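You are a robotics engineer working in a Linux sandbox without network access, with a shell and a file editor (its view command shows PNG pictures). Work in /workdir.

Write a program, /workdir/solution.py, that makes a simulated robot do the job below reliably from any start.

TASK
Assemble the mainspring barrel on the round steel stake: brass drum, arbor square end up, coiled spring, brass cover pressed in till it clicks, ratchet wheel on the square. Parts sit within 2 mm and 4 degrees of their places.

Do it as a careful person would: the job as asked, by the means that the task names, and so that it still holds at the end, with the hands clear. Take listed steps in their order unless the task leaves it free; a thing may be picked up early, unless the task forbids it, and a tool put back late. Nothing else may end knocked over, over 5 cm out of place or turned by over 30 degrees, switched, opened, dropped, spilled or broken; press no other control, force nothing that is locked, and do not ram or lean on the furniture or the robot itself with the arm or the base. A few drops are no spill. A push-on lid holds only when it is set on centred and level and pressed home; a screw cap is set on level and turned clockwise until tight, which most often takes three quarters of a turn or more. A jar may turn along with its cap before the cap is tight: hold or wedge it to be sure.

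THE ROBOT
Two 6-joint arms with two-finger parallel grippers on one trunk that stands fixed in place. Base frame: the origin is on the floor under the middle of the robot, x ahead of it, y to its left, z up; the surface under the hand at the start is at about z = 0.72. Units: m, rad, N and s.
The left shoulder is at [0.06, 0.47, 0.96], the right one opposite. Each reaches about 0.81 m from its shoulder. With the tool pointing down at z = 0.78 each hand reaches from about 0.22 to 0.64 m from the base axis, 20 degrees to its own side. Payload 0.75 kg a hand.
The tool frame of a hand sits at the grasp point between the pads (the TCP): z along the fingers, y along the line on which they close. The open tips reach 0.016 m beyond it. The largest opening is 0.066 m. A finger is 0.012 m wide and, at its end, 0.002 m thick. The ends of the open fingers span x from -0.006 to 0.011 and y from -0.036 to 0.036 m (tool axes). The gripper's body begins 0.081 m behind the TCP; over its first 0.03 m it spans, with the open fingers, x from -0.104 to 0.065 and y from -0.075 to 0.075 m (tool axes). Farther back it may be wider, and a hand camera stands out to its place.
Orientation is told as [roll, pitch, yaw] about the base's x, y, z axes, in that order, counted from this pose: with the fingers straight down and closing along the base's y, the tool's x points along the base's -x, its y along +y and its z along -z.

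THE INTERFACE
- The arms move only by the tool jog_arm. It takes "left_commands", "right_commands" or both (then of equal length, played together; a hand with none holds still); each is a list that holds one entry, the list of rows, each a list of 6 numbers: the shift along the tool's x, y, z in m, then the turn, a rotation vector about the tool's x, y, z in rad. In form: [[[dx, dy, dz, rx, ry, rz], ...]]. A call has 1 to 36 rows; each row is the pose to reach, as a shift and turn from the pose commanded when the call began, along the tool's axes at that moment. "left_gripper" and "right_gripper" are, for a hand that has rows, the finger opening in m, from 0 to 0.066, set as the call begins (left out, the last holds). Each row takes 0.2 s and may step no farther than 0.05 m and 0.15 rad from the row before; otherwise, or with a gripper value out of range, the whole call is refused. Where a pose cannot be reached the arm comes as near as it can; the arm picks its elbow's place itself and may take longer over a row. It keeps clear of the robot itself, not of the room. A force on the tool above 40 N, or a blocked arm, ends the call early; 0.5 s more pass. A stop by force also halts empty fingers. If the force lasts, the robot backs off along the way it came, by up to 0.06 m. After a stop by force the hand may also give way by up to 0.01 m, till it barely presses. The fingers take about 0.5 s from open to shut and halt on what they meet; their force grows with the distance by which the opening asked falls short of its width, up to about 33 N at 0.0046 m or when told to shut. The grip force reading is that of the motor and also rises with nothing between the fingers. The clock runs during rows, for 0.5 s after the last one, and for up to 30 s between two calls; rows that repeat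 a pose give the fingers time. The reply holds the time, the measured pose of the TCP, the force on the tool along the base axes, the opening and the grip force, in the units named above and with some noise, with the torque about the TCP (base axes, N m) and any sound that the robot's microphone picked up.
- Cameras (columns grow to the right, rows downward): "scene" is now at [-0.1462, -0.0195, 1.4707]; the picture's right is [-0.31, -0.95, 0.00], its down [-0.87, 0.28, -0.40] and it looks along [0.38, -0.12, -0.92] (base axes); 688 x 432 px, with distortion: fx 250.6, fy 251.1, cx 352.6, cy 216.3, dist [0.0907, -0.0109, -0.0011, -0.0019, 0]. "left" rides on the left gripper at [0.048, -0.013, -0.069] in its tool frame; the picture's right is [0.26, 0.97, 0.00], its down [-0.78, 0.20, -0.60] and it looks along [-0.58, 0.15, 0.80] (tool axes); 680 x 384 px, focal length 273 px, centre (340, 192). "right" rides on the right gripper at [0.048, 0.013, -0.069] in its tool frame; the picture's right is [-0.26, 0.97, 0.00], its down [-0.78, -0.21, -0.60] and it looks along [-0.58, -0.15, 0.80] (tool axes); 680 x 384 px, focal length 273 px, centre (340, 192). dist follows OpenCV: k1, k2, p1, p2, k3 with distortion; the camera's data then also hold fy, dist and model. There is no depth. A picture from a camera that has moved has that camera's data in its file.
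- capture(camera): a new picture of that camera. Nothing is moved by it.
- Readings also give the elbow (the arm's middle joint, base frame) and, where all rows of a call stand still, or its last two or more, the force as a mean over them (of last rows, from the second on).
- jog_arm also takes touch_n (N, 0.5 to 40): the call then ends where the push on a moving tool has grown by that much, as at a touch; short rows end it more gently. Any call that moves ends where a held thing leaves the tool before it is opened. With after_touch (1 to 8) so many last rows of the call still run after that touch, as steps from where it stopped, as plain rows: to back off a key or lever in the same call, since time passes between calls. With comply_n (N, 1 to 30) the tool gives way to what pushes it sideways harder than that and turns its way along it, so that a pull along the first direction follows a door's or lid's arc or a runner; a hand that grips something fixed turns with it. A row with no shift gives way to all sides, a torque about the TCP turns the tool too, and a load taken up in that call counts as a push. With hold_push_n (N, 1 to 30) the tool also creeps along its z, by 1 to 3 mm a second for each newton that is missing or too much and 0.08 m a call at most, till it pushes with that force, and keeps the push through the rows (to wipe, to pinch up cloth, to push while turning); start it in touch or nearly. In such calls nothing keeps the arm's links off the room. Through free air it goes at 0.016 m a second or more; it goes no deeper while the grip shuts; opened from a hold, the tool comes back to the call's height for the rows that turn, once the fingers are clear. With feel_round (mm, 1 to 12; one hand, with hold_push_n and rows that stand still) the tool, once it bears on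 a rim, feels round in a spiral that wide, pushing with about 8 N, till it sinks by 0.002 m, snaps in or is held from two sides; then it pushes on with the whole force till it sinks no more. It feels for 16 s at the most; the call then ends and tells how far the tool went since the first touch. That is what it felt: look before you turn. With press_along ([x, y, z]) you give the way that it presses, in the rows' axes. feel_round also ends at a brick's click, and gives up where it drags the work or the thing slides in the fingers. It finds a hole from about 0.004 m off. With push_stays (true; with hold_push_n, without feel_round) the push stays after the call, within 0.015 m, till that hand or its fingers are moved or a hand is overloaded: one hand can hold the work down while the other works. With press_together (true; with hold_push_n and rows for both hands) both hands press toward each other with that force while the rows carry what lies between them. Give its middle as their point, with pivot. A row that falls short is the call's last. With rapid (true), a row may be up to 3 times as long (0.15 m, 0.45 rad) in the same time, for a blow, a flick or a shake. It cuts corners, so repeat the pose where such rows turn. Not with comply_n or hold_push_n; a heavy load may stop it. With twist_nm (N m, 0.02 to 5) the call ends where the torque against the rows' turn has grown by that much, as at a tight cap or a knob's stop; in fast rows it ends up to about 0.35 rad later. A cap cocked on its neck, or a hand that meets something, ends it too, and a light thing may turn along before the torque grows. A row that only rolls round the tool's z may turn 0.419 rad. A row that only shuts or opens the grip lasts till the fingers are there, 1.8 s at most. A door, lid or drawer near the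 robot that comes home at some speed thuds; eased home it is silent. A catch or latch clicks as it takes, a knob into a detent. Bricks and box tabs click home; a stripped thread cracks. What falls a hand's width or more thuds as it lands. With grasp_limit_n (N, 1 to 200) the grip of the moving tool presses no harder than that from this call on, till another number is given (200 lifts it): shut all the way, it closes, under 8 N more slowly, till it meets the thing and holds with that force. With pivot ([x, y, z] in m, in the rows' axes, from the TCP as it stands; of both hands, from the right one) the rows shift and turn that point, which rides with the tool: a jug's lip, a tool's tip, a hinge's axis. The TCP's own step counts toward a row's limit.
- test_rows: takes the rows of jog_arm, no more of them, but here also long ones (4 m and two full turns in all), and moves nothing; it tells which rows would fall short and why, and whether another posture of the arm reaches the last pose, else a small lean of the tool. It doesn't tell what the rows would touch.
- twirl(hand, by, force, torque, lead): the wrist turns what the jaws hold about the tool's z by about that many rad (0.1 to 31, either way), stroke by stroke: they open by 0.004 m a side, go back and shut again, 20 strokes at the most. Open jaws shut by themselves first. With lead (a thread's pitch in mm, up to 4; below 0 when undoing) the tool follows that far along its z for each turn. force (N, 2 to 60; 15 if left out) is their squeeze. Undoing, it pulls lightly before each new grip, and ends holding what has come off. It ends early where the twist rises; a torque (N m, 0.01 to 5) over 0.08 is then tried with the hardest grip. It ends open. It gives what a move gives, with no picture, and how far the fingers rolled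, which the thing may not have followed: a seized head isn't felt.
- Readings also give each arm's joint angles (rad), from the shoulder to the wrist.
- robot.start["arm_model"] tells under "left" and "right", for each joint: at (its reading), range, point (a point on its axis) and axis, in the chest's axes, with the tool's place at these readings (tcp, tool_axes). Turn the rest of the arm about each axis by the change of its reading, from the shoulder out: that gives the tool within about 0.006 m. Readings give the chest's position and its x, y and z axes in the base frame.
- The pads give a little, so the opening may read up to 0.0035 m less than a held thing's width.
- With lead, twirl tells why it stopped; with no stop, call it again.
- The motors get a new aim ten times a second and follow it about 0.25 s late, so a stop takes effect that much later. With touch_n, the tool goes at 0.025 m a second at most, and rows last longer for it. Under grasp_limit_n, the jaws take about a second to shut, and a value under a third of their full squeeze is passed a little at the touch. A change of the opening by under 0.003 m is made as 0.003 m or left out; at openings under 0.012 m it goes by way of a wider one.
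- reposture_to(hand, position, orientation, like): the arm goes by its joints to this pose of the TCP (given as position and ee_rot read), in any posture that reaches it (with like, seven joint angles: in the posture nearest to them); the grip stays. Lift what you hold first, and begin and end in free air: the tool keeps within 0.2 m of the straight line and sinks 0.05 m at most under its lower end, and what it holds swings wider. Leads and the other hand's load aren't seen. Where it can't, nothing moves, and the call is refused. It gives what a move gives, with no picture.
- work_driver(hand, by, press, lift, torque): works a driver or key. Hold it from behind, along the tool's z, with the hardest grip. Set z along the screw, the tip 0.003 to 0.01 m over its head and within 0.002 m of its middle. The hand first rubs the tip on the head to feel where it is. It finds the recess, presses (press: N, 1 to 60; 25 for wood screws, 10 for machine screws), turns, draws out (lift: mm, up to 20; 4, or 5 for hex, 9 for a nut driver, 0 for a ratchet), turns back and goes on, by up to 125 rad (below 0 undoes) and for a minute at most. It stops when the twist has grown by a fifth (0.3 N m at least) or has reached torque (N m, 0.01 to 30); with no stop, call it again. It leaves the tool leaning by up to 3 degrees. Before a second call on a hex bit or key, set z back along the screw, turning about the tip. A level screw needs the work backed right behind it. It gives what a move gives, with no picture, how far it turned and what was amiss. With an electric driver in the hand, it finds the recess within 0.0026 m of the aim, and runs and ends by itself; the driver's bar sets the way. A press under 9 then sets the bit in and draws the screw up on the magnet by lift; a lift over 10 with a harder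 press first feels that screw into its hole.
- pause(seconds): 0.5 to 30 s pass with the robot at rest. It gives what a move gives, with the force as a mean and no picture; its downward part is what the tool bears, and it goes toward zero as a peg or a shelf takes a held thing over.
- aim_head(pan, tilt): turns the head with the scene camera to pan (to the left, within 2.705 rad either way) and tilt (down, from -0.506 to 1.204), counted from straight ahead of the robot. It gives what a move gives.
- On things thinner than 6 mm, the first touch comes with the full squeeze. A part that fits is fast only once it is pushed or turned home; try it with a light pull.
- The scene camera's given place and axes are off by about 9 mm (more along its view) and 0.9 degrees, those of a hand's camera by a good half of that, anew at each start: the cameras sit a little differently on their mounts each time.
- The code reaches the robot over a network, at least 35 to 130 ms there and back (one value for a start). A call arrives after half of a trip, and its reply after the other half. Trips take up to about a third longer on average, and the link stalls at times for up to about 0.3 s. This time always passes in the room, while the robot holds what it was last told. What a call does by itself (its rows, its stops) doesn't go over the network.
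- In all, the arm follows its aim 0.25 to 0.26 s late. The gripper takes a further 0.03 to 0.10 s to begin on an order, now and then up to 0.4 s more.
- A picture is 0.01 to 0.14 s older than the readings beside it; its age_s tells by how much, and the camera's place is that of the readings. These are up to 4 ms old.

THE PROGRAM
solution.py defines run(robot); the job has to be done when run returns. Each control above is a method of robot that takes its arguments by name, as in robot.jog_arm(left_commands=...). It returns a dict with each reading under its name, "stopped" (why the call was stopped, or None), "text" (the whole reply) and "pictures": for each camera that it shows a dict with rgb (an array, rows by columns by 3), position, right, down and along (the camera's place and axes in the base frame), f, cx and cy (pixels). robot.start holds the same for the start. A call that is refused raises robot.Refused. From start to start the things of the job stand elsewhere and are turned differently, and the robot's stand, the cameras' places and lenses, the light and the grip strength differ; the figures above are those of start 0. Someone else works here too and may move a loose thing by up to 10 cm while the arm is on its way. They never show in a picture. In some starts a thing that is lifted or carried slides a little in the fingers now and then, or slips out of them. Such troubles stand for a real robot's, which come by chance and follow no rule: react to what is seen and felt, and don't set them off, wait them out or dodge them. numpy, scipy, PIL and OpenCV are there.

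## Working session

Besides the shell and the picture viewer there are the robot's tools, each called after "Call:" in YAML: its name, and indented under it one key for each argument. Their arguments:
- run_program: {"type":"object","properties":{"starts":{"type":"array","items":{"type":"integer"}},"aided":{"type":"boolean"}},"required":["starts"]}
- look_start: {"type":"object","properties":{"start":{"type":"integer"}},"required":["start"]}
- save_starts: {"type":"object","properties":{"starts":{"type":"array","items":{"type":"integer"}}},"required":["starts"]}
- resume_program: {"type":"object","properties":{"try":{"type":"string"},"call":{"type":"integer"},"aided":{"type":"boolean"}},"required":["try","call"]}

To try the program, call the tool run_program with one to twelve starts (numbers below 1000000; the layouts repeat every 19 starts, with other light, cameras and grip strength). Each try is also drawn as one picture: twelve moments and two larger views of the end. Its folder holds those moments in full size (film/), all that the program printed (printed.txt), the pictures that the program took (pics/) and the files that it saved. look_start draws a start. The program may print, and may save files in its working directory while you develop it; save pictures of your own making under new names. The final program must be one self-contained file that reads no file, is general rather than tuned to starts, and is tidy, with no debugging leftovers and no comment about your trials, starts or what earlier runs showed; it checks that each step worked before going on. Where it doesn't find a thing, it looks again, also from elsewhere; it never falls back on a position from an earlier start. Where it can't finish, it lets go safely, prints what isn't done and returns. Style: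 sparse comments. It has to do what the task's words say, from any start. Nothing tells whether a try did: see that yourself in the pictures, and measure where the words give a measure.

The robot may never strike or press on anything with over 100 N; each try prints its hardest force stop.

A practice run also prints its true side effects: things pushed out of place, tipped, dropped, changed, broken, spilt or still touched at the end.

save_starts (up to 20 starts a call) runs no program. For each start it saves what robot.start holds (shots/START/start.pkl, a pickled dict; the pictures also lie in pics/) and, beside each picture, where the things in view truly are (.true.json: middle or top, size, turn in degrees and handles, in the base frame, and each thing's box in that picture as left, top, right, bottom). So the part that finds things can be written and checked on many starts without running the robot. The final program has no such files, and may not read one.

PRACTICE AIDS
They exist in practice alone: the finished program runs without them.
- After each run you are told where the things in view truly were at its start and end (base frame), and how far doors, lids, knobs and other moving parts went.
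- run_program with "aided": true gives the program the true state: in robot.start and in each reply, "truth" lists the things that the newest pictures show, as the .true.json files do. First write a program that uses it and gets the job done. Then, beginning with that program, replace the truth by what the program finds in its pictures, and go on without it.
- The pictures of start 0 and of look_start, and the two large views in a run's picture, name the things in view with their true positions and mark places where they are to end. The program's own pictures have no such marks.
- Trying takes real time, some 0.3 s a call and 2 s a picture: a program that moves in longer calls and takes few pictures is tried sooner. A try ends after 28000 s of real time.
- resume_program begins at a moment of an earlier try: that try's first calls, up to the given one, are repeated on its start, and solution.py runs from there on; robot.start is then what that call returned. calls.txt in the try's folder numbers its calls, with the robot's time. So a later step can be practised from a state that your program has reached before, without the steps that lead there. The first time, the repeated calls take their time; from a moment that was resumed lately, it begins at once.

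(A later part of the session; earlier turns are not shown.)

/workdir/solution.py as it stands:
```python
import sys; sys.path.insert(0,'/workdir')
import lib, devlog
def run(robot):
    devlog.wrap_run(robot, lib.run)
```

```bash
cd /workdir; ls; wc -l src/*.py; cat build.py
```

```text
__pycache__
build.py
chk.py
crop.py
data.py
dev.py
devlog.py
dims.py
exp.py
explib.py
ins.py
layouts.txt
lg.sh
lib.py
m2.py
meas.py
models.py
mont.py
moved.py
mv.py
offs.py
outs.py
pics
plot.py
replay.py
runs
scenes.py
shots
slides.py
solution.py
src
start0
surv.py
tmp
tsurv.py
twide.py
v0.py
viz.py
zoom.py
  115 src/a_base.py
   93 src/b1_shape.py
   71 src/b2_parts.py
  245 src/b3_view.py
   65 src/c_kin.py
  199 src/d_arm.py
  116 src/e_hand.py
   38 src/f_plan.py
   70 src/g_survey.py
  518 src/h_job.py
    9 src/z_run.py
 1539 total
import glob,sys,re
txt='\n\n\n'.join(open(f).read().strip('\n') for f in sorted(glob.glob('/workdir/src/*.py')))+'\n'
open('/workdir/lib.py','w').write(txt.replace('import numpy as np\n','import numpy as np\nimport devlog as D\n',1))
if 'final' in sys.argv:
    open('/workdir/solution.py','w').write(''.join(l for l in txt.splitlines(True) if '#dev' not in l))
```

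```bash
cd /workdir; cat src/h_job.py
```

```text
class Job:
    """Keeps where the things are, and takes the parts to the stake one by one."""

    def __init__(self, robot):
        self.robot = robot
        self.hands = self.fitter, self.helper = [Hand(robot, side) for side in ("left", "right")]
        self.places = {}
        self.seats = {"stake": np.eye(4)}
        self.doubted = {name: [] for name in LOOKS}
        self.sighted, self.handled = set(), set()
        self.survey_error = np.zeros(3)
        self.stake_yaw = None
        self.footprints = []
        self.done = []
        self.setbacks = 0

    # Finding things

    def survey(self, names):
        for hand in self.hands:
            hand.park()
        self.robot.aim_head(pan=0.25 * np.sin(2.0 * self.setbacks), tilt=0.95)
        table = Survey(self.robot.capture(camera="scene")["pictures"]["scene"])
        for name in names:
            others = [(T[:3, 3], 25 + 0.5 * LOOKS[n].radius) for n, T in self.places.items() if n != name and n in LOOKS]
            look = LOOKS["drum"]._replace(height=38) if name == "stake" and "drum" in self.seats else LOOKS[name]
            spot = table.find(look, [(p - self.survey_error, r) for p, r in self.doubted[name] + others])
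            self.sighted.discard(name)
            self.places[name] = pose(p=spot + self.survey_error + UP * 10 * (name == "arbor"))
            D.log("survey", name, self.places[name][:3, 3], table.peak, D.truth(name))  #dev

    def shape(self, name):
        if name == "stake":
            return Group([(SHAPES[n], T) for n, T in self.seats.items()])
        return SHAPES["arbor in block" if name == "arbor" and name not in self.handled else name]

    def obstacles(self, *without):
        return np.vstack([apply(T, self.shape(n).corners()) for n, T in self.places.items() if n not in without])

    def refind(self, hand, view, name, reach, depth, tilt, least=1.0, guise=None, leans=NOTHING):
        """Updates a thing's place from a picture, where it may show in another guise. Tells whether it was there."""
        guise, place = guise or name, self.places[name]
        if len(leans):
            place = pose(p=place[:3, 3] + 10 * UP)
        elif guise == "spring" or guise.startswith("toppled"):
            tilt = 0.002
        fit, T = recognise(view, guise, self.shape(guise), inv(hand.camera) @ place, reach, depth, tilt, leans)
        if guise == "arbor":
            fit = min(fit, view.score(ARBOR_OVER_BLOCK, T) / 0.18)
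        if guise in HUBBED and reach > 20:
            fit = min(fit, view.score(SHAPES[guise + " hub"], T) / 0.08)
        spot = apply(hand.camera, T[:3, 3])
        # A look-alike of another size seems to hover, or to be sunk in the table.
        mistaken = abs(spot[2] - place[2, 3]) > 25
        mistaken |= reach > 60 and any(apart(spot, U[:3, 3]) < 25 for n, U in self.places.items() if n not in (name, "block"))
        if name.split()[-1] in self.handled and apart(spot, self.places["stake"][:3, 3]) < 20:
            mistaken |= spot[2] < self.places["stake"][2, 3] + PARTS[name.split()[-1]].seat - 8
            mistaken |= "cover" in name and blue_share(view, apply(T, circle(16, 2.6))) > 0.5
        if fit > least and not mistaken:
            if upright(hand.camera @ T):
                hand.level(T)
            del self.places[name]
            self.places[guise] = hand.camera @ T
        D.log("refind", guise, fit, mistaken, "d", (hand.camera @ T - place)[:3, 3], "sag", np.degrees(rotvec(hand.sag[:3, :3])), "at", (hand.camera @ T)[:3, 3])  #dev
        return fit > least and not mistaken

    def seek(self, hand, view, name):
        """Looks for a thing far and wide. One that has been in the fingers may lie either way up, or lean on something."""
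        part, spot = name.split()[-1], self.places[name][:3, 3]
        guises, faint = [part], name == "stake" and self.done or name == "arbor" and name in self.handled
        searches = [(45, 10, 0.85 if faint else 1.0, NOTHING), (130, 10, 1.45, NOTHING)]
        if part in self.handled and spot[2] < TABLE + 100:
            guises += ["toppled " + part] * (part in TOPPLED)
            searches += [(45, 20, 1.2, LEANS)] * (part != "arbor")
            gap = apart(spot, self.places["stake"][:3, 3])
            if gap < 100:
                self.refind(hand, view, "stake", 30, 10, 0.07)
            if gap < 200 and spot[2] < self.places["stake"][2, 3] + 32:
                view = view.without(view.hull(apply(inv(hand.camera) @ self.places["stake"], self.shape("stake").corners())))
        for reach, depth, least, leans in searches:
            for guise in guises:
                if self.refind(hand, view, name, reach, depth, 0.07, least, guise, leans):
                    self.sighted.add(guise)
                    if guise != name:
                        raise Trouble(f"the {part} lies another way up")
                    return
        raise Lost(name)

    def hold_at_stake(self):
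        return self.fitter.held if self.fitter.cargo else planned_hold(self.fitter, "cover", self.places["stake"])

    def beside_stake(self, yaw):
        """The fitting hand's pose from which it sees the stake past its part."""
        hand = self.fitter
        aside = rot(UP * yaw) @ [0.8, -0.6 * hand.outward, 0] * (18 + LOOKS[hand.cargo].radius + 8 * (self.setbacks % 3) if hand.cargo else 20)
        return stance(yaw, self.places["stake"][:3, 3] + aside + UP * CLEAR, self.hold_at_stake())

    def plan_stake_yaw(self):
        hand, stake = self.fitter, self.places["stake"]
        name, held, yaws = hand.cargo or "drum", self.hold_at_stake(), YAWS
        if name == "ratchet":
            yaws = heading(stake @ self.seats["arbor"]) - heading(stance(0, UP, held) @ held) + YAWS[::12]
        self.stake_yaw = self.choose_yaw(
            hand, lambda yaw: [self.beside_stake(yaw), stance(yaw, stake[:3, 3] + UP * PARTS[name].seat, held)],
            self.obstacles("stake", name), PARTS[name].width + 14, yaws, self.stake_yaw)

    def inspect(self):
        """Looks at the stake from just beside its axis. Returns the fit and the pose on the stake of each part."""
        hand = self.fitter
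        for _ in range(4):
            spot = self.places["stake"][:3, 3]
            if hand.cargo or self.stake_yaw is None or hand.joints_for(self.beside_stake(self.stake_yaw)) is None:
                self.plan_stake_yaw()
            hand.travel(self.beside_stake(self.stake_yaw), None if hand.cargo else 66)
            view = hand.look_past_cargo()
            self.seek(hand, view, "stake")
            if apart(spot, self.places["stake"][:3, 3]) < 15:
                break
        found = {name: self.fit_on_stake(view, name) for name in self.seats if name != "spring"}
        stake = found.pop("stake")[1]
        found = {name: (fit, inv(stake) @ T) for name, (fit, T) in found.items()}
        if "spring" in self.seats:
            coil, rim = (blue_share(view, apply(stake @ self.seats["drum"], circle(r, z, 48))) for r, z in ((16, 18.7), (25, 23.2)))
            found["spring"] = 1.5 * coil, lifted(PARTS["spring"].seat if rim < 0.05 else RIM - 3)
        self.places["stake"] = hand.camera @ stake
        for name, (fit, S) in found.items():
            D.log("  seat", name, fit, S[:3, 3], "tilt", np.degrees(S[:2, 2]), "spin", np.degrees(heading(self.places["stake"] @ S)), D.truth(name))  #dev
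            if fit > 1 and apart(S[:3, 3], (0, 0)) < 2:
                self.seats[name] = pose(S[:3, :3], np.r_[S[:2, 3], PARTS[name].seat])
        D.show(view, [(self.shape("stake"), inv(hand.camera) @ self.places["stake"])], "stack")  #dev
        return found

    def fit_on_stake(self, view, name):
        screens = [(SHAPES[n], inv(self.seats[name]) @ T) for n, T in self.seats.items() if n != name]
        T = inv(self.fitter.camera) @ self.places["stake"] @ self.seats[name]
        spin = 0.1 if name in KEYED else 1e-4
        prior = Prior(T, 0.2, 0.1, 0.04, spin, 12) if name == "arbor" else Prior(T, 1, 0.2 if name == "stake" else 2, 5e-4, spin)
        score, T = view.settle(Group([(SHAPES[name], np.eye(4))], screens), T, prior)
        return score / (0.2 if name == "ratchet" else 0.28), T

    def take_bearings(self):
        """Finds the stake, and from two sights of it how the fitting hand is turned against its readings."""
        hand, guess = self.fitter, self.places["stake"][:3, 3]
        self.inspect()
        error = (self.places["stake"][:3, 3] - guess) * [1, 1, 0]
        if np.linalg.norm(error) < 45:
            self.survey_error = self.survey_error + error
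            self.places.update({n: shifted(T, error) for n, T in self.places.items() if n != "stake"})
        sights = []
        for way in (-1, 1):
            hand.glide(stance(self.stake_yaw, self.places["stake"][:3, 3] + UP * CLEAR + way * 25 * hand.frame[:3, 1], self.hold_at_stake()))
            if self.refind(hand, hand.look(), "stake", 12, 3, 0.02):
                sights.append(complex(*(hand.frame - self.places["stake"])[:2, 3]))
                sights.append(complex(*hand.frame[:2, 3]))
        if len(sights) == 4:
            turn = np.angle((sights[3] - sights[1]) / (sights[2] - sights[0]))
            hand.sag = hand.sag @ pose(rot(hand.frame[2, :3] * turn))
            hand.sags = [(hand.q, hand.sag)]
            D.log("yaw error", np.degrees(turn))  #dev

    # Fetching

    def choose_yaw(self, hand, frames_at, obstacles, opening, yaws=YAWS, so_far=None, extra=lambda yaw: 0.0):
        """The best way to turn the hand for the poses that go with it."""
        options = []
        for yaw in yaws:
            cost = effort(hand, frames_at(yaw), obstacles, opening)
            if cost < np.inf:
                cost += extra(yaw) - (so_far is not None and abs(wrap(yaw - so_far)) < 0.1)
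                options.append((cost + 0.5 * self.setbacks * (1 + np.sin(3 * yaw + 2 * self.setbacks)), yaw))
        for cost, yaw in sorted(options):
            high, low = frames_at(yaw)
            if cost < np.inf and hand.reaches([high, shifted(low, -15 * UP)]):
                D.log("yaw", hand.side, yaw, "cost", cost, hand.joints_for(low))  #dev
                return yaw
        raise Misfit("no pose of the hand reaches there")

    def square_cost(self, yaw, held):
        """The effort at the stake with the ratchet wheel turned to the arbor's square, if it is picked up at this yaw."""
        stake = self.places["stake"]
        yaw += heading(stake @ self.seats["arbor"]) - heading(self.places["ratchet"])
        return min(effort(self.fitter, [stance(yaw + turn, stake[:3, 3] + UP * z, held) for z in (CLEAR, 57)], NOTHING, 0)
                   for turn in YAWS[::12])

    def lift_clear(self, name):
        """Takes a part that leans on something, or lies hard by it, across its whole width to a bare spot."""
        if "arbor" in name or apart(self.places[name][:3, 3], self.places["stake"][:3, 3]) < 15 or any(h.cargo for h in self.hands):
            return
        obstacles, opening, options = self.obstacles(name), min(66, 2 * LOOKS[name].radius + 16), []

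        def over(z):
            return stance(yaw, apply(self.places[name], UP * LOOKS[name].height) + UP * z, held)

        for hand, yaw, lean in itertools.product(self.hands, YAWS, (0.15, 0.3, 0.45, 0.6)):
            held = inv(pose(rot([0, lean, 0]), (-1, 0, -2)))
            askew = 100 * (over(0)[:3, 1] @ self.places[name][:3, 2]) ** 2
            options.append((-effort(hand, [over(CLEAR), over(0)], obstacles, opening) - askew, hand, yaw, held))
        _, hand, yaw, held = best(options)
        D.log("lift clear", hand.side, _, yaw, np.arccos(held[2, 2]), clearance(over(0), opening, obstacles), D.truth(name))  #dev
        (self.helper if hand is self.fitter else self.fitter).park()
        hand.travel(over(CLEAR), 66)
        self.seek(hand, hand.look(), name)
        hand.glide(over(35))
        self.refind(hand, hand.look(), name, 12, 4, 0.04)
        hand.glide(over(20), 4, opening)
        hand.trim(over(15)[:3, 3], (0, 0, 0), 1.5)
        hand.sink(over(-1))
        hand.relax()
        hand.set_grip(0, 6)
        D.log("lift grip", hand.width, (hand.frame - over(0))[:3, 3], D.truth(name))  #dev
        hand.cargo, hand.held = name, held
        if hand.holds():
            hand.rise(TABLE + CLEAR + 15)
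            self.put_down(hand, self.free_spot(hand))
            self.places[name] = pose(p=np.r_[self.places[name][:2, 3], TABLE])
        raise Trouble(f"the {name} did not lie free")

    def grasp(self, hand, name):
        part = PARTS[name]
        held = planned_hold(hand, name, self.places[name], self.places["stake" if hand is self.fitter else name])
        opening = {"cover": 27, "ratchet": 23}.get(name, min(66, part.width + 18))

        def extra(yaw):
            if name == "toppled arbor":
                return 100 * wrap(yaw - heading(self.places[name])) ** 2
            cost = sum(5 * np.cos(yaw - heading(other.frame)) ** 2 for other in self.hands if other.cargo)
            return cost + (self.square_cost(yaw, held) if name == "ratchet" and hand is self.fitter else 0)

        def over(z, yaw):
            return stance(yaw, self.places[name][:3, 3] + UP * z, held)

        yaw = None
        for look in range(4):
            high = max(65, TABLE + CLEAR + 10 - part.grasp - self.places[name][2, 3])
            yaw = self.choose_yaw(hand, lambda y: [over(high, y), over(0, y)], self.obstacles(name), opening, YAWS, yaw, extra)
            if look and np.abs(hand.joints_for(over(high, yaw)) - hand.q).max() < 0.4 and apart(hand.frame[:3, 3], over(0, yaw)[:3, 3]) < 30:
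                break
            hand.travel(over(high, yaw), grip=66)
            self.seek(hand, hand.look(), name)
            if not upright(self.places[name]):
                self.lift_clear(name)
        if clearance(over(0, yaw), opening, self.obstacles(name)) < 1:
            self.lift_clear(name)
        hand.glide(over(part.top + 12 - part.grasp, yaw))
        if not self.refind(hand, hand.look(), name, 12, 4, 0.02):
            raise Lost(name)
        # For a low hold the finger tips go down till they rest on the part's disc, or on the table.
        hover, end = (10, -6) if part.grasp < 6 else (7, 0)
        for _ in range(3):
            hand.glide(over(hover, yaw), 4, opening)
            if not self.refind(hand, hand.look(), name, 4, 2, 0.02):
                raise Lost(name)
            hand.trim(over(hover - 4, yaw)[:3, 3], (0, 0, 0), 1.5)
            hand.sink(over(end, yaw), give=4.5)
            miss = (hand.frame - over(0, yaw))[:3, 3] @ rot(UP * yaw)
            D.log("grasp miss", miss)  #dev
            if np.all(np.abs(miss) < [2.8, 4.5, 2.8]):
                return hand.grip(name, self.places[name])
        raise Trouble(f"the fingers did not get to the {name}")

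    def pick(self, hand, name):
        self.grasp(hand, name)
        self.footprints += [T[:2, 3] for n, T in self.places.items() if n in (name, "stake") or name == "drum"]
        if name == "arbor":
            self.places.setdefault("block", self.places[name] @ lifted(-10))
        self.handled.add(name)
        hand.rise(TABLE + CLEAR)
        hand.look_past_cargo()

    def turn_up(self, name):
        """One hand takes a part that has fallen over, and holds it upright for the other."""
        toppled = "toppled " + name
        self.places.pop(name, None)
        place = self.places[toppled]

        def unfitness(hand):
            hold, yaws = planned_hold(hand, toppled, place), [heading(place)] if name == "arbor" else YAWS[::2]
            cost = min(effort(hand, [stance(y, place[:3, 3] + UP * z, hold) for z in (CLEAR, 0)], self.obstacles(toppled), 66) for y in yaws)
            return not hand.cargo, cost + 2 * (hand is self.fitter), apart(hand.chain.shoulder, place[:3, 3])

        giver, taker = sorted(self.hands, key=unfitness)
        taker.park()
        if not giver.cargo:
            self.grasp(giver, toppled)
        giver.rise(TABLE + CLEAR)
        held, spot = giver.held @ TOPPLED[name], np.array([350, -40 * giver.outward, TABLE + 320])
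        yaw = self.choose_yaw(giver, lambda y: [stance(y, spot, held)] * 2, NOTHING, 0, extra=lambda y: -3 * stance(y, spot, held)[0, 2])
        giver.travel(stance(yaw, spot, held))
        self.places[name] = pose(p=spot)
        sags = taker.sags
        try:
            self.grasp(taker, name)
        finally:
            taker.sags = sags
        giver.let_go()
        del self.places[toppled]
        taker.rise(spot[2] + 80)
        giver.park()
        taker.look_past_cargo()

    def free_spot(self, hand):
        """A bare spot for the hand's part among the places where things have stood, which the fitting hand reaches well."""
        name = hand.cargo
        outline = cv2.convexHull(np.array(self.footprints, np.float32))
        obstacles, options = self.obstacles(name), []
        for x, y in np.mgrid[200:700:20, -300:300:20].reshape(2, -1).T.astype(float):
            spot = np.array([x, y, TABLE])
            faults = [60 - apart(obstacles.T, spot).min(), -cv2.pointPolygonTest(outline, (x, y), True) - 10,
                      apart(self.fitter.chain.shoulder, spot) - 600, apart(hand.chain.shoulder, spot) - 620]
            options.append((np.maximum(faults, 0) @ [0.3, 0.3, 0.05, 0.05], spot))

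        def ease(spot):
            holds = planned_hold(self.fitter, name, pose(p=spot), self.places["stake"]), hand.held
            return -sum(min(effort(arm, [stance(yaw, spot, held)], obstacles, 66) for yaw in YAWS[::2])
                        for arm, held in zip((self.fitter, hand), holds))

        return best((ease(spot) - fault, spot) for fault, spot in sorted(options, key=lambda option: option[0])[:30])[1]

    def put_back(self, hand):
        origin = self.places[hand.cargo][:3, 3]
        bare = origin[2] < TABLE + 15 and hand.cargo != "arbor" and apart(self.obstacles(hand.cargo).T, origin).min() > 50
        self.put_down(hand, origin if bare else self.free_spot(hand))

    def put_down(self, hand, spot):
        name = hand.cargo
        D.log("spot", spot)  #dev
        yaw = self.choose_yaw(hand, lambda y: [stance(y, spot + UP * z, hand.held) for z in (CLEAR, 0)],
                              self.obstacles(name), PARTS[name].width + 14, so_far=heading(hand.frame))
        hand.travel(stance(yaw, spot + UP * CLEAR, hand.held))
        hand.glide(stance(yaw, spot + UP * 25, hand.held))
        if hand.sink(stance(yaw, spot - UP * 35, hand.held), hand.held[:3, 3]):
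            raise Trouble("the table was not felt")
        self.places[name] = hand.frame @ hand.held
        hand.relax()
        hand.let_go()
        hand.rise(TABLE + CLEAR)

    def fetch(self, name):
        if "toppled " + name in self.places:
            self.turn_up(name)
        elif not self.helper.cargo and name != "arbor":
            far, near = (apart(self.places[name][:3, 3], hand.chain.shoulder) for hand in (self.fitter, self.helper))
            if far > max(660, near):
                self.fitter.park()
                self.pick(self.helper, name)
        if self.helper.cargo:
            self.put_down(self.helper, self.free_spot(self.helper))
        self.helper.park()
        if not self.fitter.cargo:
            self.pick(self.fitter, name)

    # Fitting

    def axis_point(self, name, z):
        """The point, z over the table, on the axis that the part goes onto."""
        stake = self.places["stake"]
        if name in ("cover", "ratchet"):
            point = apply(stake @ self.seats["arbor"], UP * PARTS["arbor"].top)
        else:
            point = (stake @ self.seats.get("drum", np.eye(4)))[:3, 3]
        return np.r_[point[:2], stake[2, 3] + z]

    def over_axis(self, z):
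        """The fitting hand's pose that has its part on the axis, z over the table."""
        hand = self.fitter
        frame = stance(self.stake_yaw, self.axis_point(hand.cargo, z), hand.held)
        if hand.cargo == "ratchet":
            turn = wrap(heading(self.places["stake"] @ self.seats["arbor"]) - heading(frame @ hand.held), np.pi / 2)
            frame = stance(self.stake_yaw + turn, self.axis_point(hand.cargo, z), hand.held)
        return frame

    def height(self):
        return (self.fitter.frame @ self.fitter.held - self.places["stake"])[2, 3]

    def state(self, tag):  #dev
        hand = self.fitter  #dev
        D.log(tag, (hand.frame @ hand.held)[:3, 3] - self.axis_point(hand.cargo, 0), "lag", 1000 * (hand.q - hand.aim), hand.reply[hand.side + "_contact_force"])  #dev

    def line_up(self, z, within, offset=np.zeros(3)):
        """Has the part hover on the axis, clear of a height."""
        hand = self.fitter
        hand.glide(self.over_axis(z + 5), step=4)
        if not self.refind(hand, hand.look_past_cargo(), "stake", 6, 1, 0.002, least=0.8):
            raise Trouble("the stake was not seen past the part")
        hand.trim(self.axis_point(hand.cargo, z + 1) + offset, hand.held[:3, 3], within)

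    def enter(self, name):
        hand, part = self.fitter, PARTS[name]
        self.inspect()
        if name == "spring":
            self.line_up(PARTS["arbor"].seat + PARTS["arbor"].top, 1.5)
        elif part.entry < 70:
            hand.glide(self.over_axis(CLEAR - 20))
        for attempt in range(5):
            offset = rot(UP * 2.1 * attempt)[0] * 0.7 * (attempt > 1)
            self.line_up(part.entry, 0.5, offset)
            hand.picture()  #dev
            for force in (0, 1.5, 2.5, 3.5):
                if force:
                    hand.stir(self.axis_point(name, 0) + offset, hand.held[:3, 3], force)
                hand.sink(shifted(self.over_axis(SPRING_RELEASE if name == "spring" else part.entry - 8), offset), hand.held[:3, 3])
                self.state("stirred" if force else "down")  #dev
                if self.height() < part.entry - (4.5 if name == "spring" else 2.5):
                    return
        raise Misfit(f"the {name} did not go in")

    def press(self):
        hand = self.fitter
        for _ in range(11):
            if hand.snapped:
                return
            step = hand.lean_on(-2.5 * UP, hand.held[:3, 3])
            hand.send([hand.aim + step * s for s in (0.33, 0.67, 1)])
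            self.state("press")  #dev

    def seat(self, name):
        hand, part = self.fitter, PARTS[name]
        hand.snapped = False
        for force in (0, 1.5, 2.5):
            if force:
                hand.stir(self.axis_point(name, 0), hand.held[:3, 3], force)
            hand.sink(self.over_axis(SPRING_RELEASE if name == "spring" else part.seat - 5), hand.held[:3, 3])
            self.state("end")  #dev
            if name == "spring" or self.height() < part.seat + (4.5 if name == "cover" else 2.5):
                break
        if name == "cover":
            self.press()
        hand.relax()
        if name == "spring":
            D.log("over rim", hand.lowest() - self.places["stake"][2, 3] - RIM)  #dev
            hand.inch_up(self.places["stake"][2, 3] + RIM + 0.8)
        if name == "ratchet":
            hand.trim(self.places["stake"][:3, 3], hand.held[:3, 3], 0.4)
            self.state("centred")  #dev
        self.leave_on_stake(name)
        hand.let_go({"arbor": 6, "spring": 3.5}.get(name, 14))
        hand.rise(TABLE + CLEAR)

    def leave_on_stake(self, name):
        self.seats[name] = spun(heading(inv(self.places["stake"]) @ self.fitter.frame @ self.fitter.held)) @ lifted(PARTS[name].seat)
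        del self.places[name]

    def check(self, name):
        """Looks whether a part sits in its place; if not, it counts as loose again."""
        part = PARTS[name]
        for _ in range(2):
            fit, S = self.inspect()[name]
            slack = {"ratchet": 3.5, "cover": 4 if self.fitter.snapped else 1}.get(name, 2.5)
            if fit > 1 and apart(S[:3, 3], (0, 0)) < 2 and S[2, 3] < part.seat + slack:
                return
        del self.seats[name]
        self.places[name] = self.places["stake"] @ (S if fit > 1 else lifted((part.entry + part.seat) / 2))
        raise Trouble(f"the {name} is not in its place")

    def recover(self, trouble):
        D.log("TROUBLE", repr(trouble))  #dev
        print("trouble:", str(trouble)[:70])  #dev
        for hand in self.hands:
            if hand.cargo and not hand.holds():
                name, spot = hand.cargo, (hand.frame @ hand.held)[:3, 3]
                self.places[name] = pose(p=np.r_[spot[:2], TABLE])
                if hand is self.fitter and name in ORDER and apart(spot, self.places["stake"][:3, 3]) < 25:
                    self.leave_on_stake(name)
                hand.let_go()
            hand.resync()
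            hand.rise(TABLE + CLEAR)
        if isinstance(trouble, Lost) and "toppled " + trouble.name not in self.places:
            if trouble.name not in self.sighted or self.setbacks > 3:
                self.doubted[trouble.name] = self.doubted[trouble.name][-2:] + [(self.places[trouble.name][:3, 3], 35)]
            if trouble.name in self.handled and self.setbacks % 4 == 3:
                self.places[trouble.name] = self.places["stake"] @ lifted(RIM - 5)
            else:
                self.survey([trouble.name])
        for hand in self.hands:
            if hand.cargo and (isinstance(trouble, Misfit) or self.setbacks % 4 == 0):
                self.put_back(hand)

    def persist(self, step, *args):
        trouble = None
        for self.setbacks in range(13):
            try:
                if trouble:
                    self.recover(trouble)
                return step(*args)
            except (Trouble, self.robot.Refused) as new:
                trouble = new
        raise trouble

    def fit(self, name):
        if name not in self.seats:
            if self.fitter.cargo != name:
                self.fetch(name)
            self.enter(name)
            self.seat(name)
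        self.check(name)

    def assemble(self):
        for hand in self.hands:
            self.persist(hand.get_ready)
        self.survey(("stake", "drum", "spring", "arbor", "cover", "ratchet"))
        self.fitter, self.helper = sorted(self.hands, key=lambda hand: sum(
            apart(hand.chain.shoulder, self.places[name][:3, 3]) for name in ("stake", "arbor")))
        self.persist(self.take_bearings)
        for name in ORDER:
            D.log("=====", name)  #dev
            D.checkpoint(self, name)  #dev
            self.persist(self.fit, name)
            self.done.append(name)
        self.fitter.park()

    def give_up(self):
        for hand in self.hands:
            with contextlib.suppress(Trouble, self.robot.Refused):
                hand.resync()
                hand.rise(TABLE + CLEAR)
                if hand.holds():
                    self.put_back(hand)
                hand.park()
```

```bash
cd /workdir; cat src/a_base.py src/c_kin.py src/d_arm.py
```

```text
"""Assembles the mainspring barrel on the stake. Lengths are in mm, angles in rad."""
import contextlib
import copy
import itertools
from collections import namedtuple

import cv2
import numpy as np

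UP = np.array([0.0, 0.0, 1.0])
NOTHING = np.empty((0, 3))
YAWS = np.arange(48) * np.pi / 24
TOOL_DOWN = np.diag([-1.0, 1.0, -1.0])


class Trouble(Exception):
    """A step did not work."""


class Misfit(Trouble):
    """The part has to be taken hold of anew."""


class Lost(Trouble):
    def __init__(self, name):
        super().__init__(f"the {name} was not found")
        self.name = name


def unit(v):
    return v / np.linalg.norm(v, axis=-1, keepdims=True)


def rot(w):
    return cv2.Rodrigues(np.asarray(w, float))[0]


def rotvec(R):
    w = np.array([R[2, 1] - R[1, 2], R[0, 2] - R[2, 0], R[1, 0] - R[0, 1]]) / 2
    s, c = np.linalg.norm(w), (np.trace(R) - 1) / 2
    if s < 1e-4 and c < 0:
        return cv2.Rodrigues(np.ascontiguousarray(R))[0].ravel()
    return w * np.arctan2(s, c) / max(s, 1e-12)


def proper(R):
    u, _, v = np.linalg.svd(R)
    return u @ v


def pose(R=None, p=(0, 0, 0)):
    T = np.eye(4)
    T[:3, :3] = np.eye(3) if R is None else R
    T[:3, 3] = p
    return T


def inv(T):
    return pose(T[:3, :3].T, -T[:3, :3].T @ T[:3, 3])


def apply(T, P):
    return np.asarray(P, float) @ T[:3, :3].T + T[:3, 3]


def lifted(z):
    return pose(p=(0, 0, z))


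def spun(angle):
    return pose(rot(UP * angle))


def shifted(T, d):
    return pose(T[:3, :3], T[:3, 3] + d)


def swing(a, b):
    """The smallest turn that takes direction a to direction b."""
    w = np.cross(a, b)
    s = np.linalg.norm(w)
    return rot(w * np.arctan2(s, a @ b) / max(s, 1e-12))


def angle_between(a, b):
    return np.arctan2(np.linalg.norm(np.cross(a, b)), a @ b)


def wrap(a, period=2 * np.pi):
    return (a + period / 2) % period - period / 2


def from_rpy(e):
    return rot([0, 0, e[2]]) @ rot([0, e[1], 0]) @ rot([e[0], 0, 0]) @ TOOL_DOWN


def to_rpy(R):
    M = R @ TOOL_DOWN
    return [np.arctan2(M[2, 1], M[2, 2]), -np.arcsin(np.clip(M[2, 0], -1, 1)), np.arctan2(M[1, 0], M[0, 0])]


def heading(T):
    return np.arctan2(T[1, 0], T[0, 0])


def upright(T):
    return T[2, 2] > np.cos(0.25)


def apart(a, b):
    return np.hypot(a[0] - b[0], a[1] - b[1])


def best(scored):
    return max(scored, key=lambda entry: entry[0])
class Chain:
    """Kinematics of one arm from the robot's own model."""

    JOINTS = [0, 1, 3, 4, 5, 6]

    def __init__(self, start, side):
        model = start["arm_model"][side]
        chest = pose(proper(np.array(start["chest axes"]).T), 1000 * np.array(start["chest position"]))
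        self.at = np.array(model["at"])[self.JOINTS]
        self.range = np.array(model["range"])[self.JOINTS]
        self.point = apply(chest, 1000 * np.array(model["point"])[self.JOINTS])
        self.axis = unit(np.array(model["axis"])[self.JOINTS]) @ chest[:3, :3].T
        self.tool = chest @ pose(proper(np.array(model["tool_axes"]).T), 1000 * np.array(model["tcp"]))
        self.shoulder, elbow, wrist = self.point[[1, 2, 4]]
        self.links = np.linalg.norm(elbow - self.shoulder), np.linalg.norm(wrist - elbow)
        self.wrist_in_tool = apply(inv(self.tool), wrist)

    def forward(self, q):
        """The tool's pose and its Jacobian."""
        R, t, axes, points = np.eye(3), np.zeros(3), [], []
        for a, p, d in zip(self.axis, self.point, q - self.at):
            axes.append(R @ a)
            points.append(R @ p + t)
            M = rot(a * d)
            R, t = R @ M, R @ (p - M @ p) + t
        T = pose(R, t) @ self.tool
        axes = np.array(axes)
        return T, np.vstack([np.cross(axes, T[:3, 3] - points).T, axes.T])

    def polish(self, T, q):
        q = np.array(q, float)
        for _ in range(8):
            now, J = self.forward(q)
            e = np.r_[T[:3, 3] - now[:3, 3], 200 * rotvec(T[:3, :3] @ now[:3, :3].T)]
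            if np.abs(e).max() < 1e-3:
                break
            J[3:] *= 200
            q += np.clip(np.linalg.solve(J.T @ J + 0.01 * np.eye(6), J.T @ e), -0.2, 0.2)
        return q

    def inverse(self, T):
        """Joints for a pose, elbow up and wrist bent down; None where there are none."""
        def turn(axis, a, b):
            a, b = a - axis * (a @ axis), b - axis * (b @ axis)
            return np.arctan2(np.cross(a, b) @ axis, a @ b)

        (upper, fore), ax = self.links, self.axis
        want = apply(T, self.wrist_in_tool) - self.shoulder
        span = np.linalg.norm(want)
        if not 120 < span < upper + fore - 1:
            return None
        elbow, wrist = self.point[2] - self.shoulder, self.point[4] - self.shoulder
        bend = np.arccos((span ** 2 - upper ** 2 - fore ** 2) / (2 * upper * fore))
        now = turn(ax[2], elbow, wrist - elbow)
        d2 = np.sign(now) * bend - now
        d0 = turn(ax[0], wrist, want)
        d1 = turn(ax[1], elbow + rot(ax[2] * d2) @ (wrist - elbow), rot(-ax[0] * d0) @ want)
        M = (rot(ax[0] * d0) @ rot(ax[1] * d1) @ rot(ax[2] * d2)).T @ T[:3, :3] @ self.tool[:3, :3].T
        now = turn(ax[4], ax[3], ax[5])
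        d4 = np.sign(now) * angle_between(ax[3], M @ ax[5]) - now
        d3 = turn(ax[3], rot(ax[4] * d4) @ ax[5], M @ ax[5])
        d5 = turn(ax[5], ax[4], (rot(ax[3] * d3) @ rot(ax[4] * d4)).T @ M @ ax[4])
        q = self.polish(T, wrap(self.at + [d0, d1, d2, d3, d4, d5]))
        inside = (q > self.range[:, 0] + 0.03) & (q < self.range[:, 1] - 0.03)
        return q if inside.all() else None
TIPS = pose(TOOL_DOWN, (2.2, 0, 16))
# Friction keeps each joint this far from its aim: while its angle grows, and while it shrinks.
LAGS = 0.001 * np.array([[-1.5, 4, 1, -4, -2, -4], [1.5, 40, 13, 1, 3, 3]])
JOINT_STIFFNESS = 1000 * np.array([150, 265, 227, 20, 37, 10])


class Arm:
    """One arm, steered by its joints. Its frame lies between the finger tips, z up along the hand, x away from the camera."""

    def __init__(self, robot, side):
        self.robot, self.side = robot, side
        self.chain = Chain(robot.start, side)
        self.sag = np.eye(4)
        self.astray, self.snapped = True, False
        self.learned = np.zeros((2, 6))
        self.read(robot.start)
        self.aim, self.sags = self.q.copy(), [(self.q, self.sag)]

    def read(self, reply):
        self.tool = pose(from_rpy(reply[self.side + "_ee_rot"]), 1000 * np.array(reply[self.side + "_position"]))
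        self.q = self.chain.polish(self.tool, np.array(reply[self.side + "_joint angles"])[Chain.JOINTS])
        self.width = 1000 * reply[self.side + "_gripper_width"]
        self.reply = reply  #dev

    @property
    def frame(self):
        return self.tool @ TIPS @ self.sag

    def tool_for(self, frame):
        return frame @ inv(TIPS @ self.sag)

    def joints_for(self, frame):
        return self.chain.inverse(self.tool_for(frame))

    def lags(self, q):
        reach = apart(apply(self.chain.forward(q)[0], self.chain.wrist_in_tool), self.chain.shoulder)
        return LAGS + self.learned + np.outer([2e-5, 6.8e-5], np.eye(6)[1]) * (reach - 450)

    def rows(self, aims):
        back = inv(self.chain.forward(self.aim)[0])
        rows, turn = [], np.zeros(3)
        for q in aims:
            step = back @ self.chain.forward(q)[0]
            w = rotvec(step[:3, :3])
            turn = w if np.linalg.norm(w - turn) < np.pi else w - 2 * np.pi * unit(w)
            rows.append(np.r_[step[:3, 3] / 1000, turn].tolist())
        return {self.side + "_commands": [rows]}

    def send(self, aims, grip=None, **options):
        if grip is not None:
            options[self.side + "_gripper"] = float(np.clip(grip, 0, 66)) / 1000
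        short = []
        for a, b in zip([self.aim, *aims], aims):
            S = inv(self.chain.forward(a)[0]) @ self.chain.forward(b)[0]
            count = 1 + int(max(np.linalg.norm(S[:3, 3]) / 42, np.linalg.norm(rotvec(S[:3, :3])) / 0.13))
            short += list(np.linspace(a, b, count + 1)[1:])
        for i in range(0, len(short), 36):
            before = self.q, self.aim  #dev
            reply = self.robot.jog_arm(**self.rows(short[i:i + 36]), **options)
            self.read(reply)
            self.aim = short[i:i + 36][-1]
            D.MOVES.append((self.side, len(self.robot.log), *before, np.array(short[i:i + 36]), self.q))  #dev
            self.snapped |= "snap" in reply["text"] or "click" in reply["text"]
            if D.extra(reply): D.log("TOLD", D.extra(reply))  #dev
            if reply["stopped"] or "out of reach" in reply["text"]:
                self.aim, self.astray = self.q, True
                raise Trouble(f"the {self.side} arm stopped short: {reply['stopped'] or 'out of reach'}")

    def resync(self):
        """Where the commanded pose is not known, rises a little to one that is."""
        inward = unit((self.chain.shoulder - self.tool[:3, 3]) * [1, 1, 0])
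        for T in (shifted(self.tool, 15 * UP + back * inward) for back in (0, 15, 40)):
            if self.astray:
                with contextlib.suppress(self.robot.Refused):
                    self.read(self.robot.reposture_to(
                        hand=self.side, position=(T[:3, 3] / 1000).tolist(), orientation=to_rpy(T[:3, :3])))
                    self.aim, self.astray = self.chain.polish(T, self.q), False

    def set_grip(self, width, rows=4):
        self.send([self.aim] * rows, width)

    def relax(self):
        self.send([self.q - self.lags(self.q).mean(0)] * 2)

    def line(self, frame, step):
        """Joints along the straight way to a pose."""
        start, goal = self.tool @ TIPS, self.tool_for(frame) @ TIPS
        shift, turn = goal[:3, 3] - start[:3, 3], rotvec(goal[:3, :3] @ start[:3, :3].T)
        count = int(np.ceil(max(np.linalg.norm(shift) / step, np.linalg.norm(turn) / 0.06, 0.1)))
        path = [self.q]
        for s in np.arange(1, count + 1) / count:
            path.append(self.chain.polish(pose(rot(turn * s) @ start[:3, :3], start[:3, 3] + shift * s) @ inv(TIPS), path[-1]))
        return path[1:]

    def follow(self, path, grip=None, learn=True):
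        """Takes the joints along a path, aiming ahead of each by what its friction holds back."""
        anchor, aim, aims = self.q, self.aim, []
        way, run = np.zeros(6), np.zeros(6)
        for q in path:
            moves = np.abs(q - anchor) > [0.0004, 0.002, 0.001, 0.0015, 0.0015, 0.005]
            way = np.where(moves, np.sign(q - anchor), way)
            run = run * (run * way > 0) + moves * (q - anchor)
            anchor = np.where(moves, q, anchor)
            aim = np.where(way == 0, aim, q - np.where(way > 0, *self.lags(q)))
            aims.append(aim)
        self.send(aims + [aim], grip)
        if learn:
            self.learned += 0.25 * np.array([run > 0.015, run < -0.015]) * np.clip(self.q - path[-1], -0.006, 0.006)

    def glide(self, frame, step=12.0, grip=None):
        self.follow(self.line(frame, step), grip)

    def levers(self, point):
        """How a point of the hand moves and turns with each joint."""
        T, J = self.chain.forward(self.q)
        return np.vstack([J[:3] + np.cross(J[3:].T, apply(self.frame, point) - T[:3, 3]).T, J[3:]])

    def lean_on(self, force, point):
        """The change of aim that adds this force at a point of the hand."""
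        return self.levers(point)[:3].T @ force / JOINT_STIFFNESS

    def sink(self, frame, point=(0, 0, 0), give=5.5):
        """Takes a point of the hand down to its place in a pose, the elbow still. Tells whether it got there unhindered."""
        goal, now = apply(frame, point), apply(self.frame, point)
        z, stalls = now[2], 0
        while now[2] > goal[2] + 1.2 and stalls < 3:
            z = max(goal[2], min(z, now[2]) - 3.6, now[2] - give)
            miss = np.r_[goal[:2] - now[:2], z - now[2], 40 * rotvec(frame[:3, :3] @ self.frame[:3, :3].T)]
            step = np.linalg.lstsq(self.levers(point) * np.outer([1, 1, 1, 40, 40, 40], [1, 1, 0, 1, 1, 1]), miss, rcond=None)[0]
            step[1] = max(step[1], 0.0025)
            self.follow([self.q + step * s for s in (0.33, 0.67, 1)], learn=False)
            before, now = now, apply(self.frame, point)
            stalls = stalls + 1 if before[2] - now[2] < 0.7 else 0
            D.log("  sink", now - goal, "lag", 1000 * (self.q - self.aim))  #dev
        return stalls < 3

    def sidestep(self, goal, point):
        """The steps of two joints that bring a point of the hand over a place."""
        J, step = self.levers(point)[:2], np.zeros(6)
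        pair = [0, max((3, 4), key=lambda j: abs(np.linalg.det(J[:, [0, j]])))]
        step[pair] = np.linalg.solve(J[:, pair], (goal - apply(self.frame, point))[:2])
        return step

    def trim(self, floor, point, within):
        """Brings a point of the hand straight over a place by the readings."""
        push = np.zeros(6)
        for _ in range(6):
            now, J = apply(self.frame, point), self.levers(point)[:3]
            D.log("  trim", now - floor, "lag", 1000 * (self.q - self.aim))  #dev
            step = self.sidestep(floor, point)
            if now[2] + J[2] @ step < floor[2]:
                step[1] = (floor[2] + 2 - now[2] - J[2] @ step) / J[2, 1]
            elif apart(floor, now) < within:
                return
            step *= np.abs(step) * np.linalg.norm(J, axis=0) > 0.5 * within
            push *= np.sign(push) == np.sign(step)
            before = self.q
            self.send([np.where(step == 0, self.aim, self.q + step + push - np.where(step > 0, *self.lags(self.q)))] * 2)
            stuck = (self.q - before) * np.sign(step) < 0.4 * np.abs(step)
            push = stuck * (push + np.sign(step) * [0.001, 0.004, 0, 0.002, 0.0025, 0])
        D.log("  trim end", apply(self.frame, point) - floor)  #dev

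    def stir(self, goal, point, force):
        """Bears down lightly and wobbles a point of the hand about a place."""
        lags = self.lags(self.q)
        middle = self.q + self.sidestep(goal, point) - lags.mean(0)
        middle[1] = self.q[1] - lags[0, 1] + self.lean_on(-4 * UP, point)[1]
        sizes = [min(force, 0.4 * i, 0.6 * (34 - i)) for i in range(35)]
        self.send([middle + self.lean_on(rot(UP * 0.6 * i)[0] * size, point) * [1, 0, 0, 1, 1, 0] for i, size in enumerate(sizes)])

    def reaches(self, frames):
        aims = [self.joints_for(frame) for frame in frames]
        if any(q is None for q in aims):
            return False
        aims = [*np.linspace(self.aim, aims[0], 7)[1:], *aims[1:]]
        return "fall short" not in self.robot.test_rows(**self.rows(aims))["text"]

    def travel(self, frame, grip=None):
        """Swings to a pose by the joints, over the way's lower end."""
        goal = self.joints_for(frame)
        if goal is not None:
            self.sag = best((-np.linalg.norm(q - goal), sag) for q, sag in self.sags[::-1])[1]
            goal = self.joints_for(frame)
        if goal is None:
            raise Trouble("a pose is out of reach")
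        floor = min(self.frame[2, 3], frame[2, 3])
        arch = min(15, 0.15 * apart(self.frame[:3, 3], frame[:3, 3]))
        path, last = [], self.tool
        fine = int(np.abs(goal - self.q).max() / 0.015) + 2
        for i in range(1, fine + 1):
            q = self.q + (goal - self.q) * i / fine
            T = self.chain.forward(q)[0]
            T = shifted(T, UP * max(0.0, floor + arch * min(1, 4 * i / fine, 4 - 4 * i / fine) - (T @ TIPS)[2, 3]))
            gentle = min(1.0, 0.4 + 0.3 * len(path), 0.3 + 0.06 * (fine - i))
            if i == fine or np.linalg.norm(T[:3, 3] - last[:3, 3]) > 18 * gentle \
                    or np.linalg.norm(rotvec(T[:3, :3].T @ last[:3, :3])) > 0.085 * gentle:
                path.append(self.chain.polish(T, q))
                last = T
        self.follow(path, grip)
```

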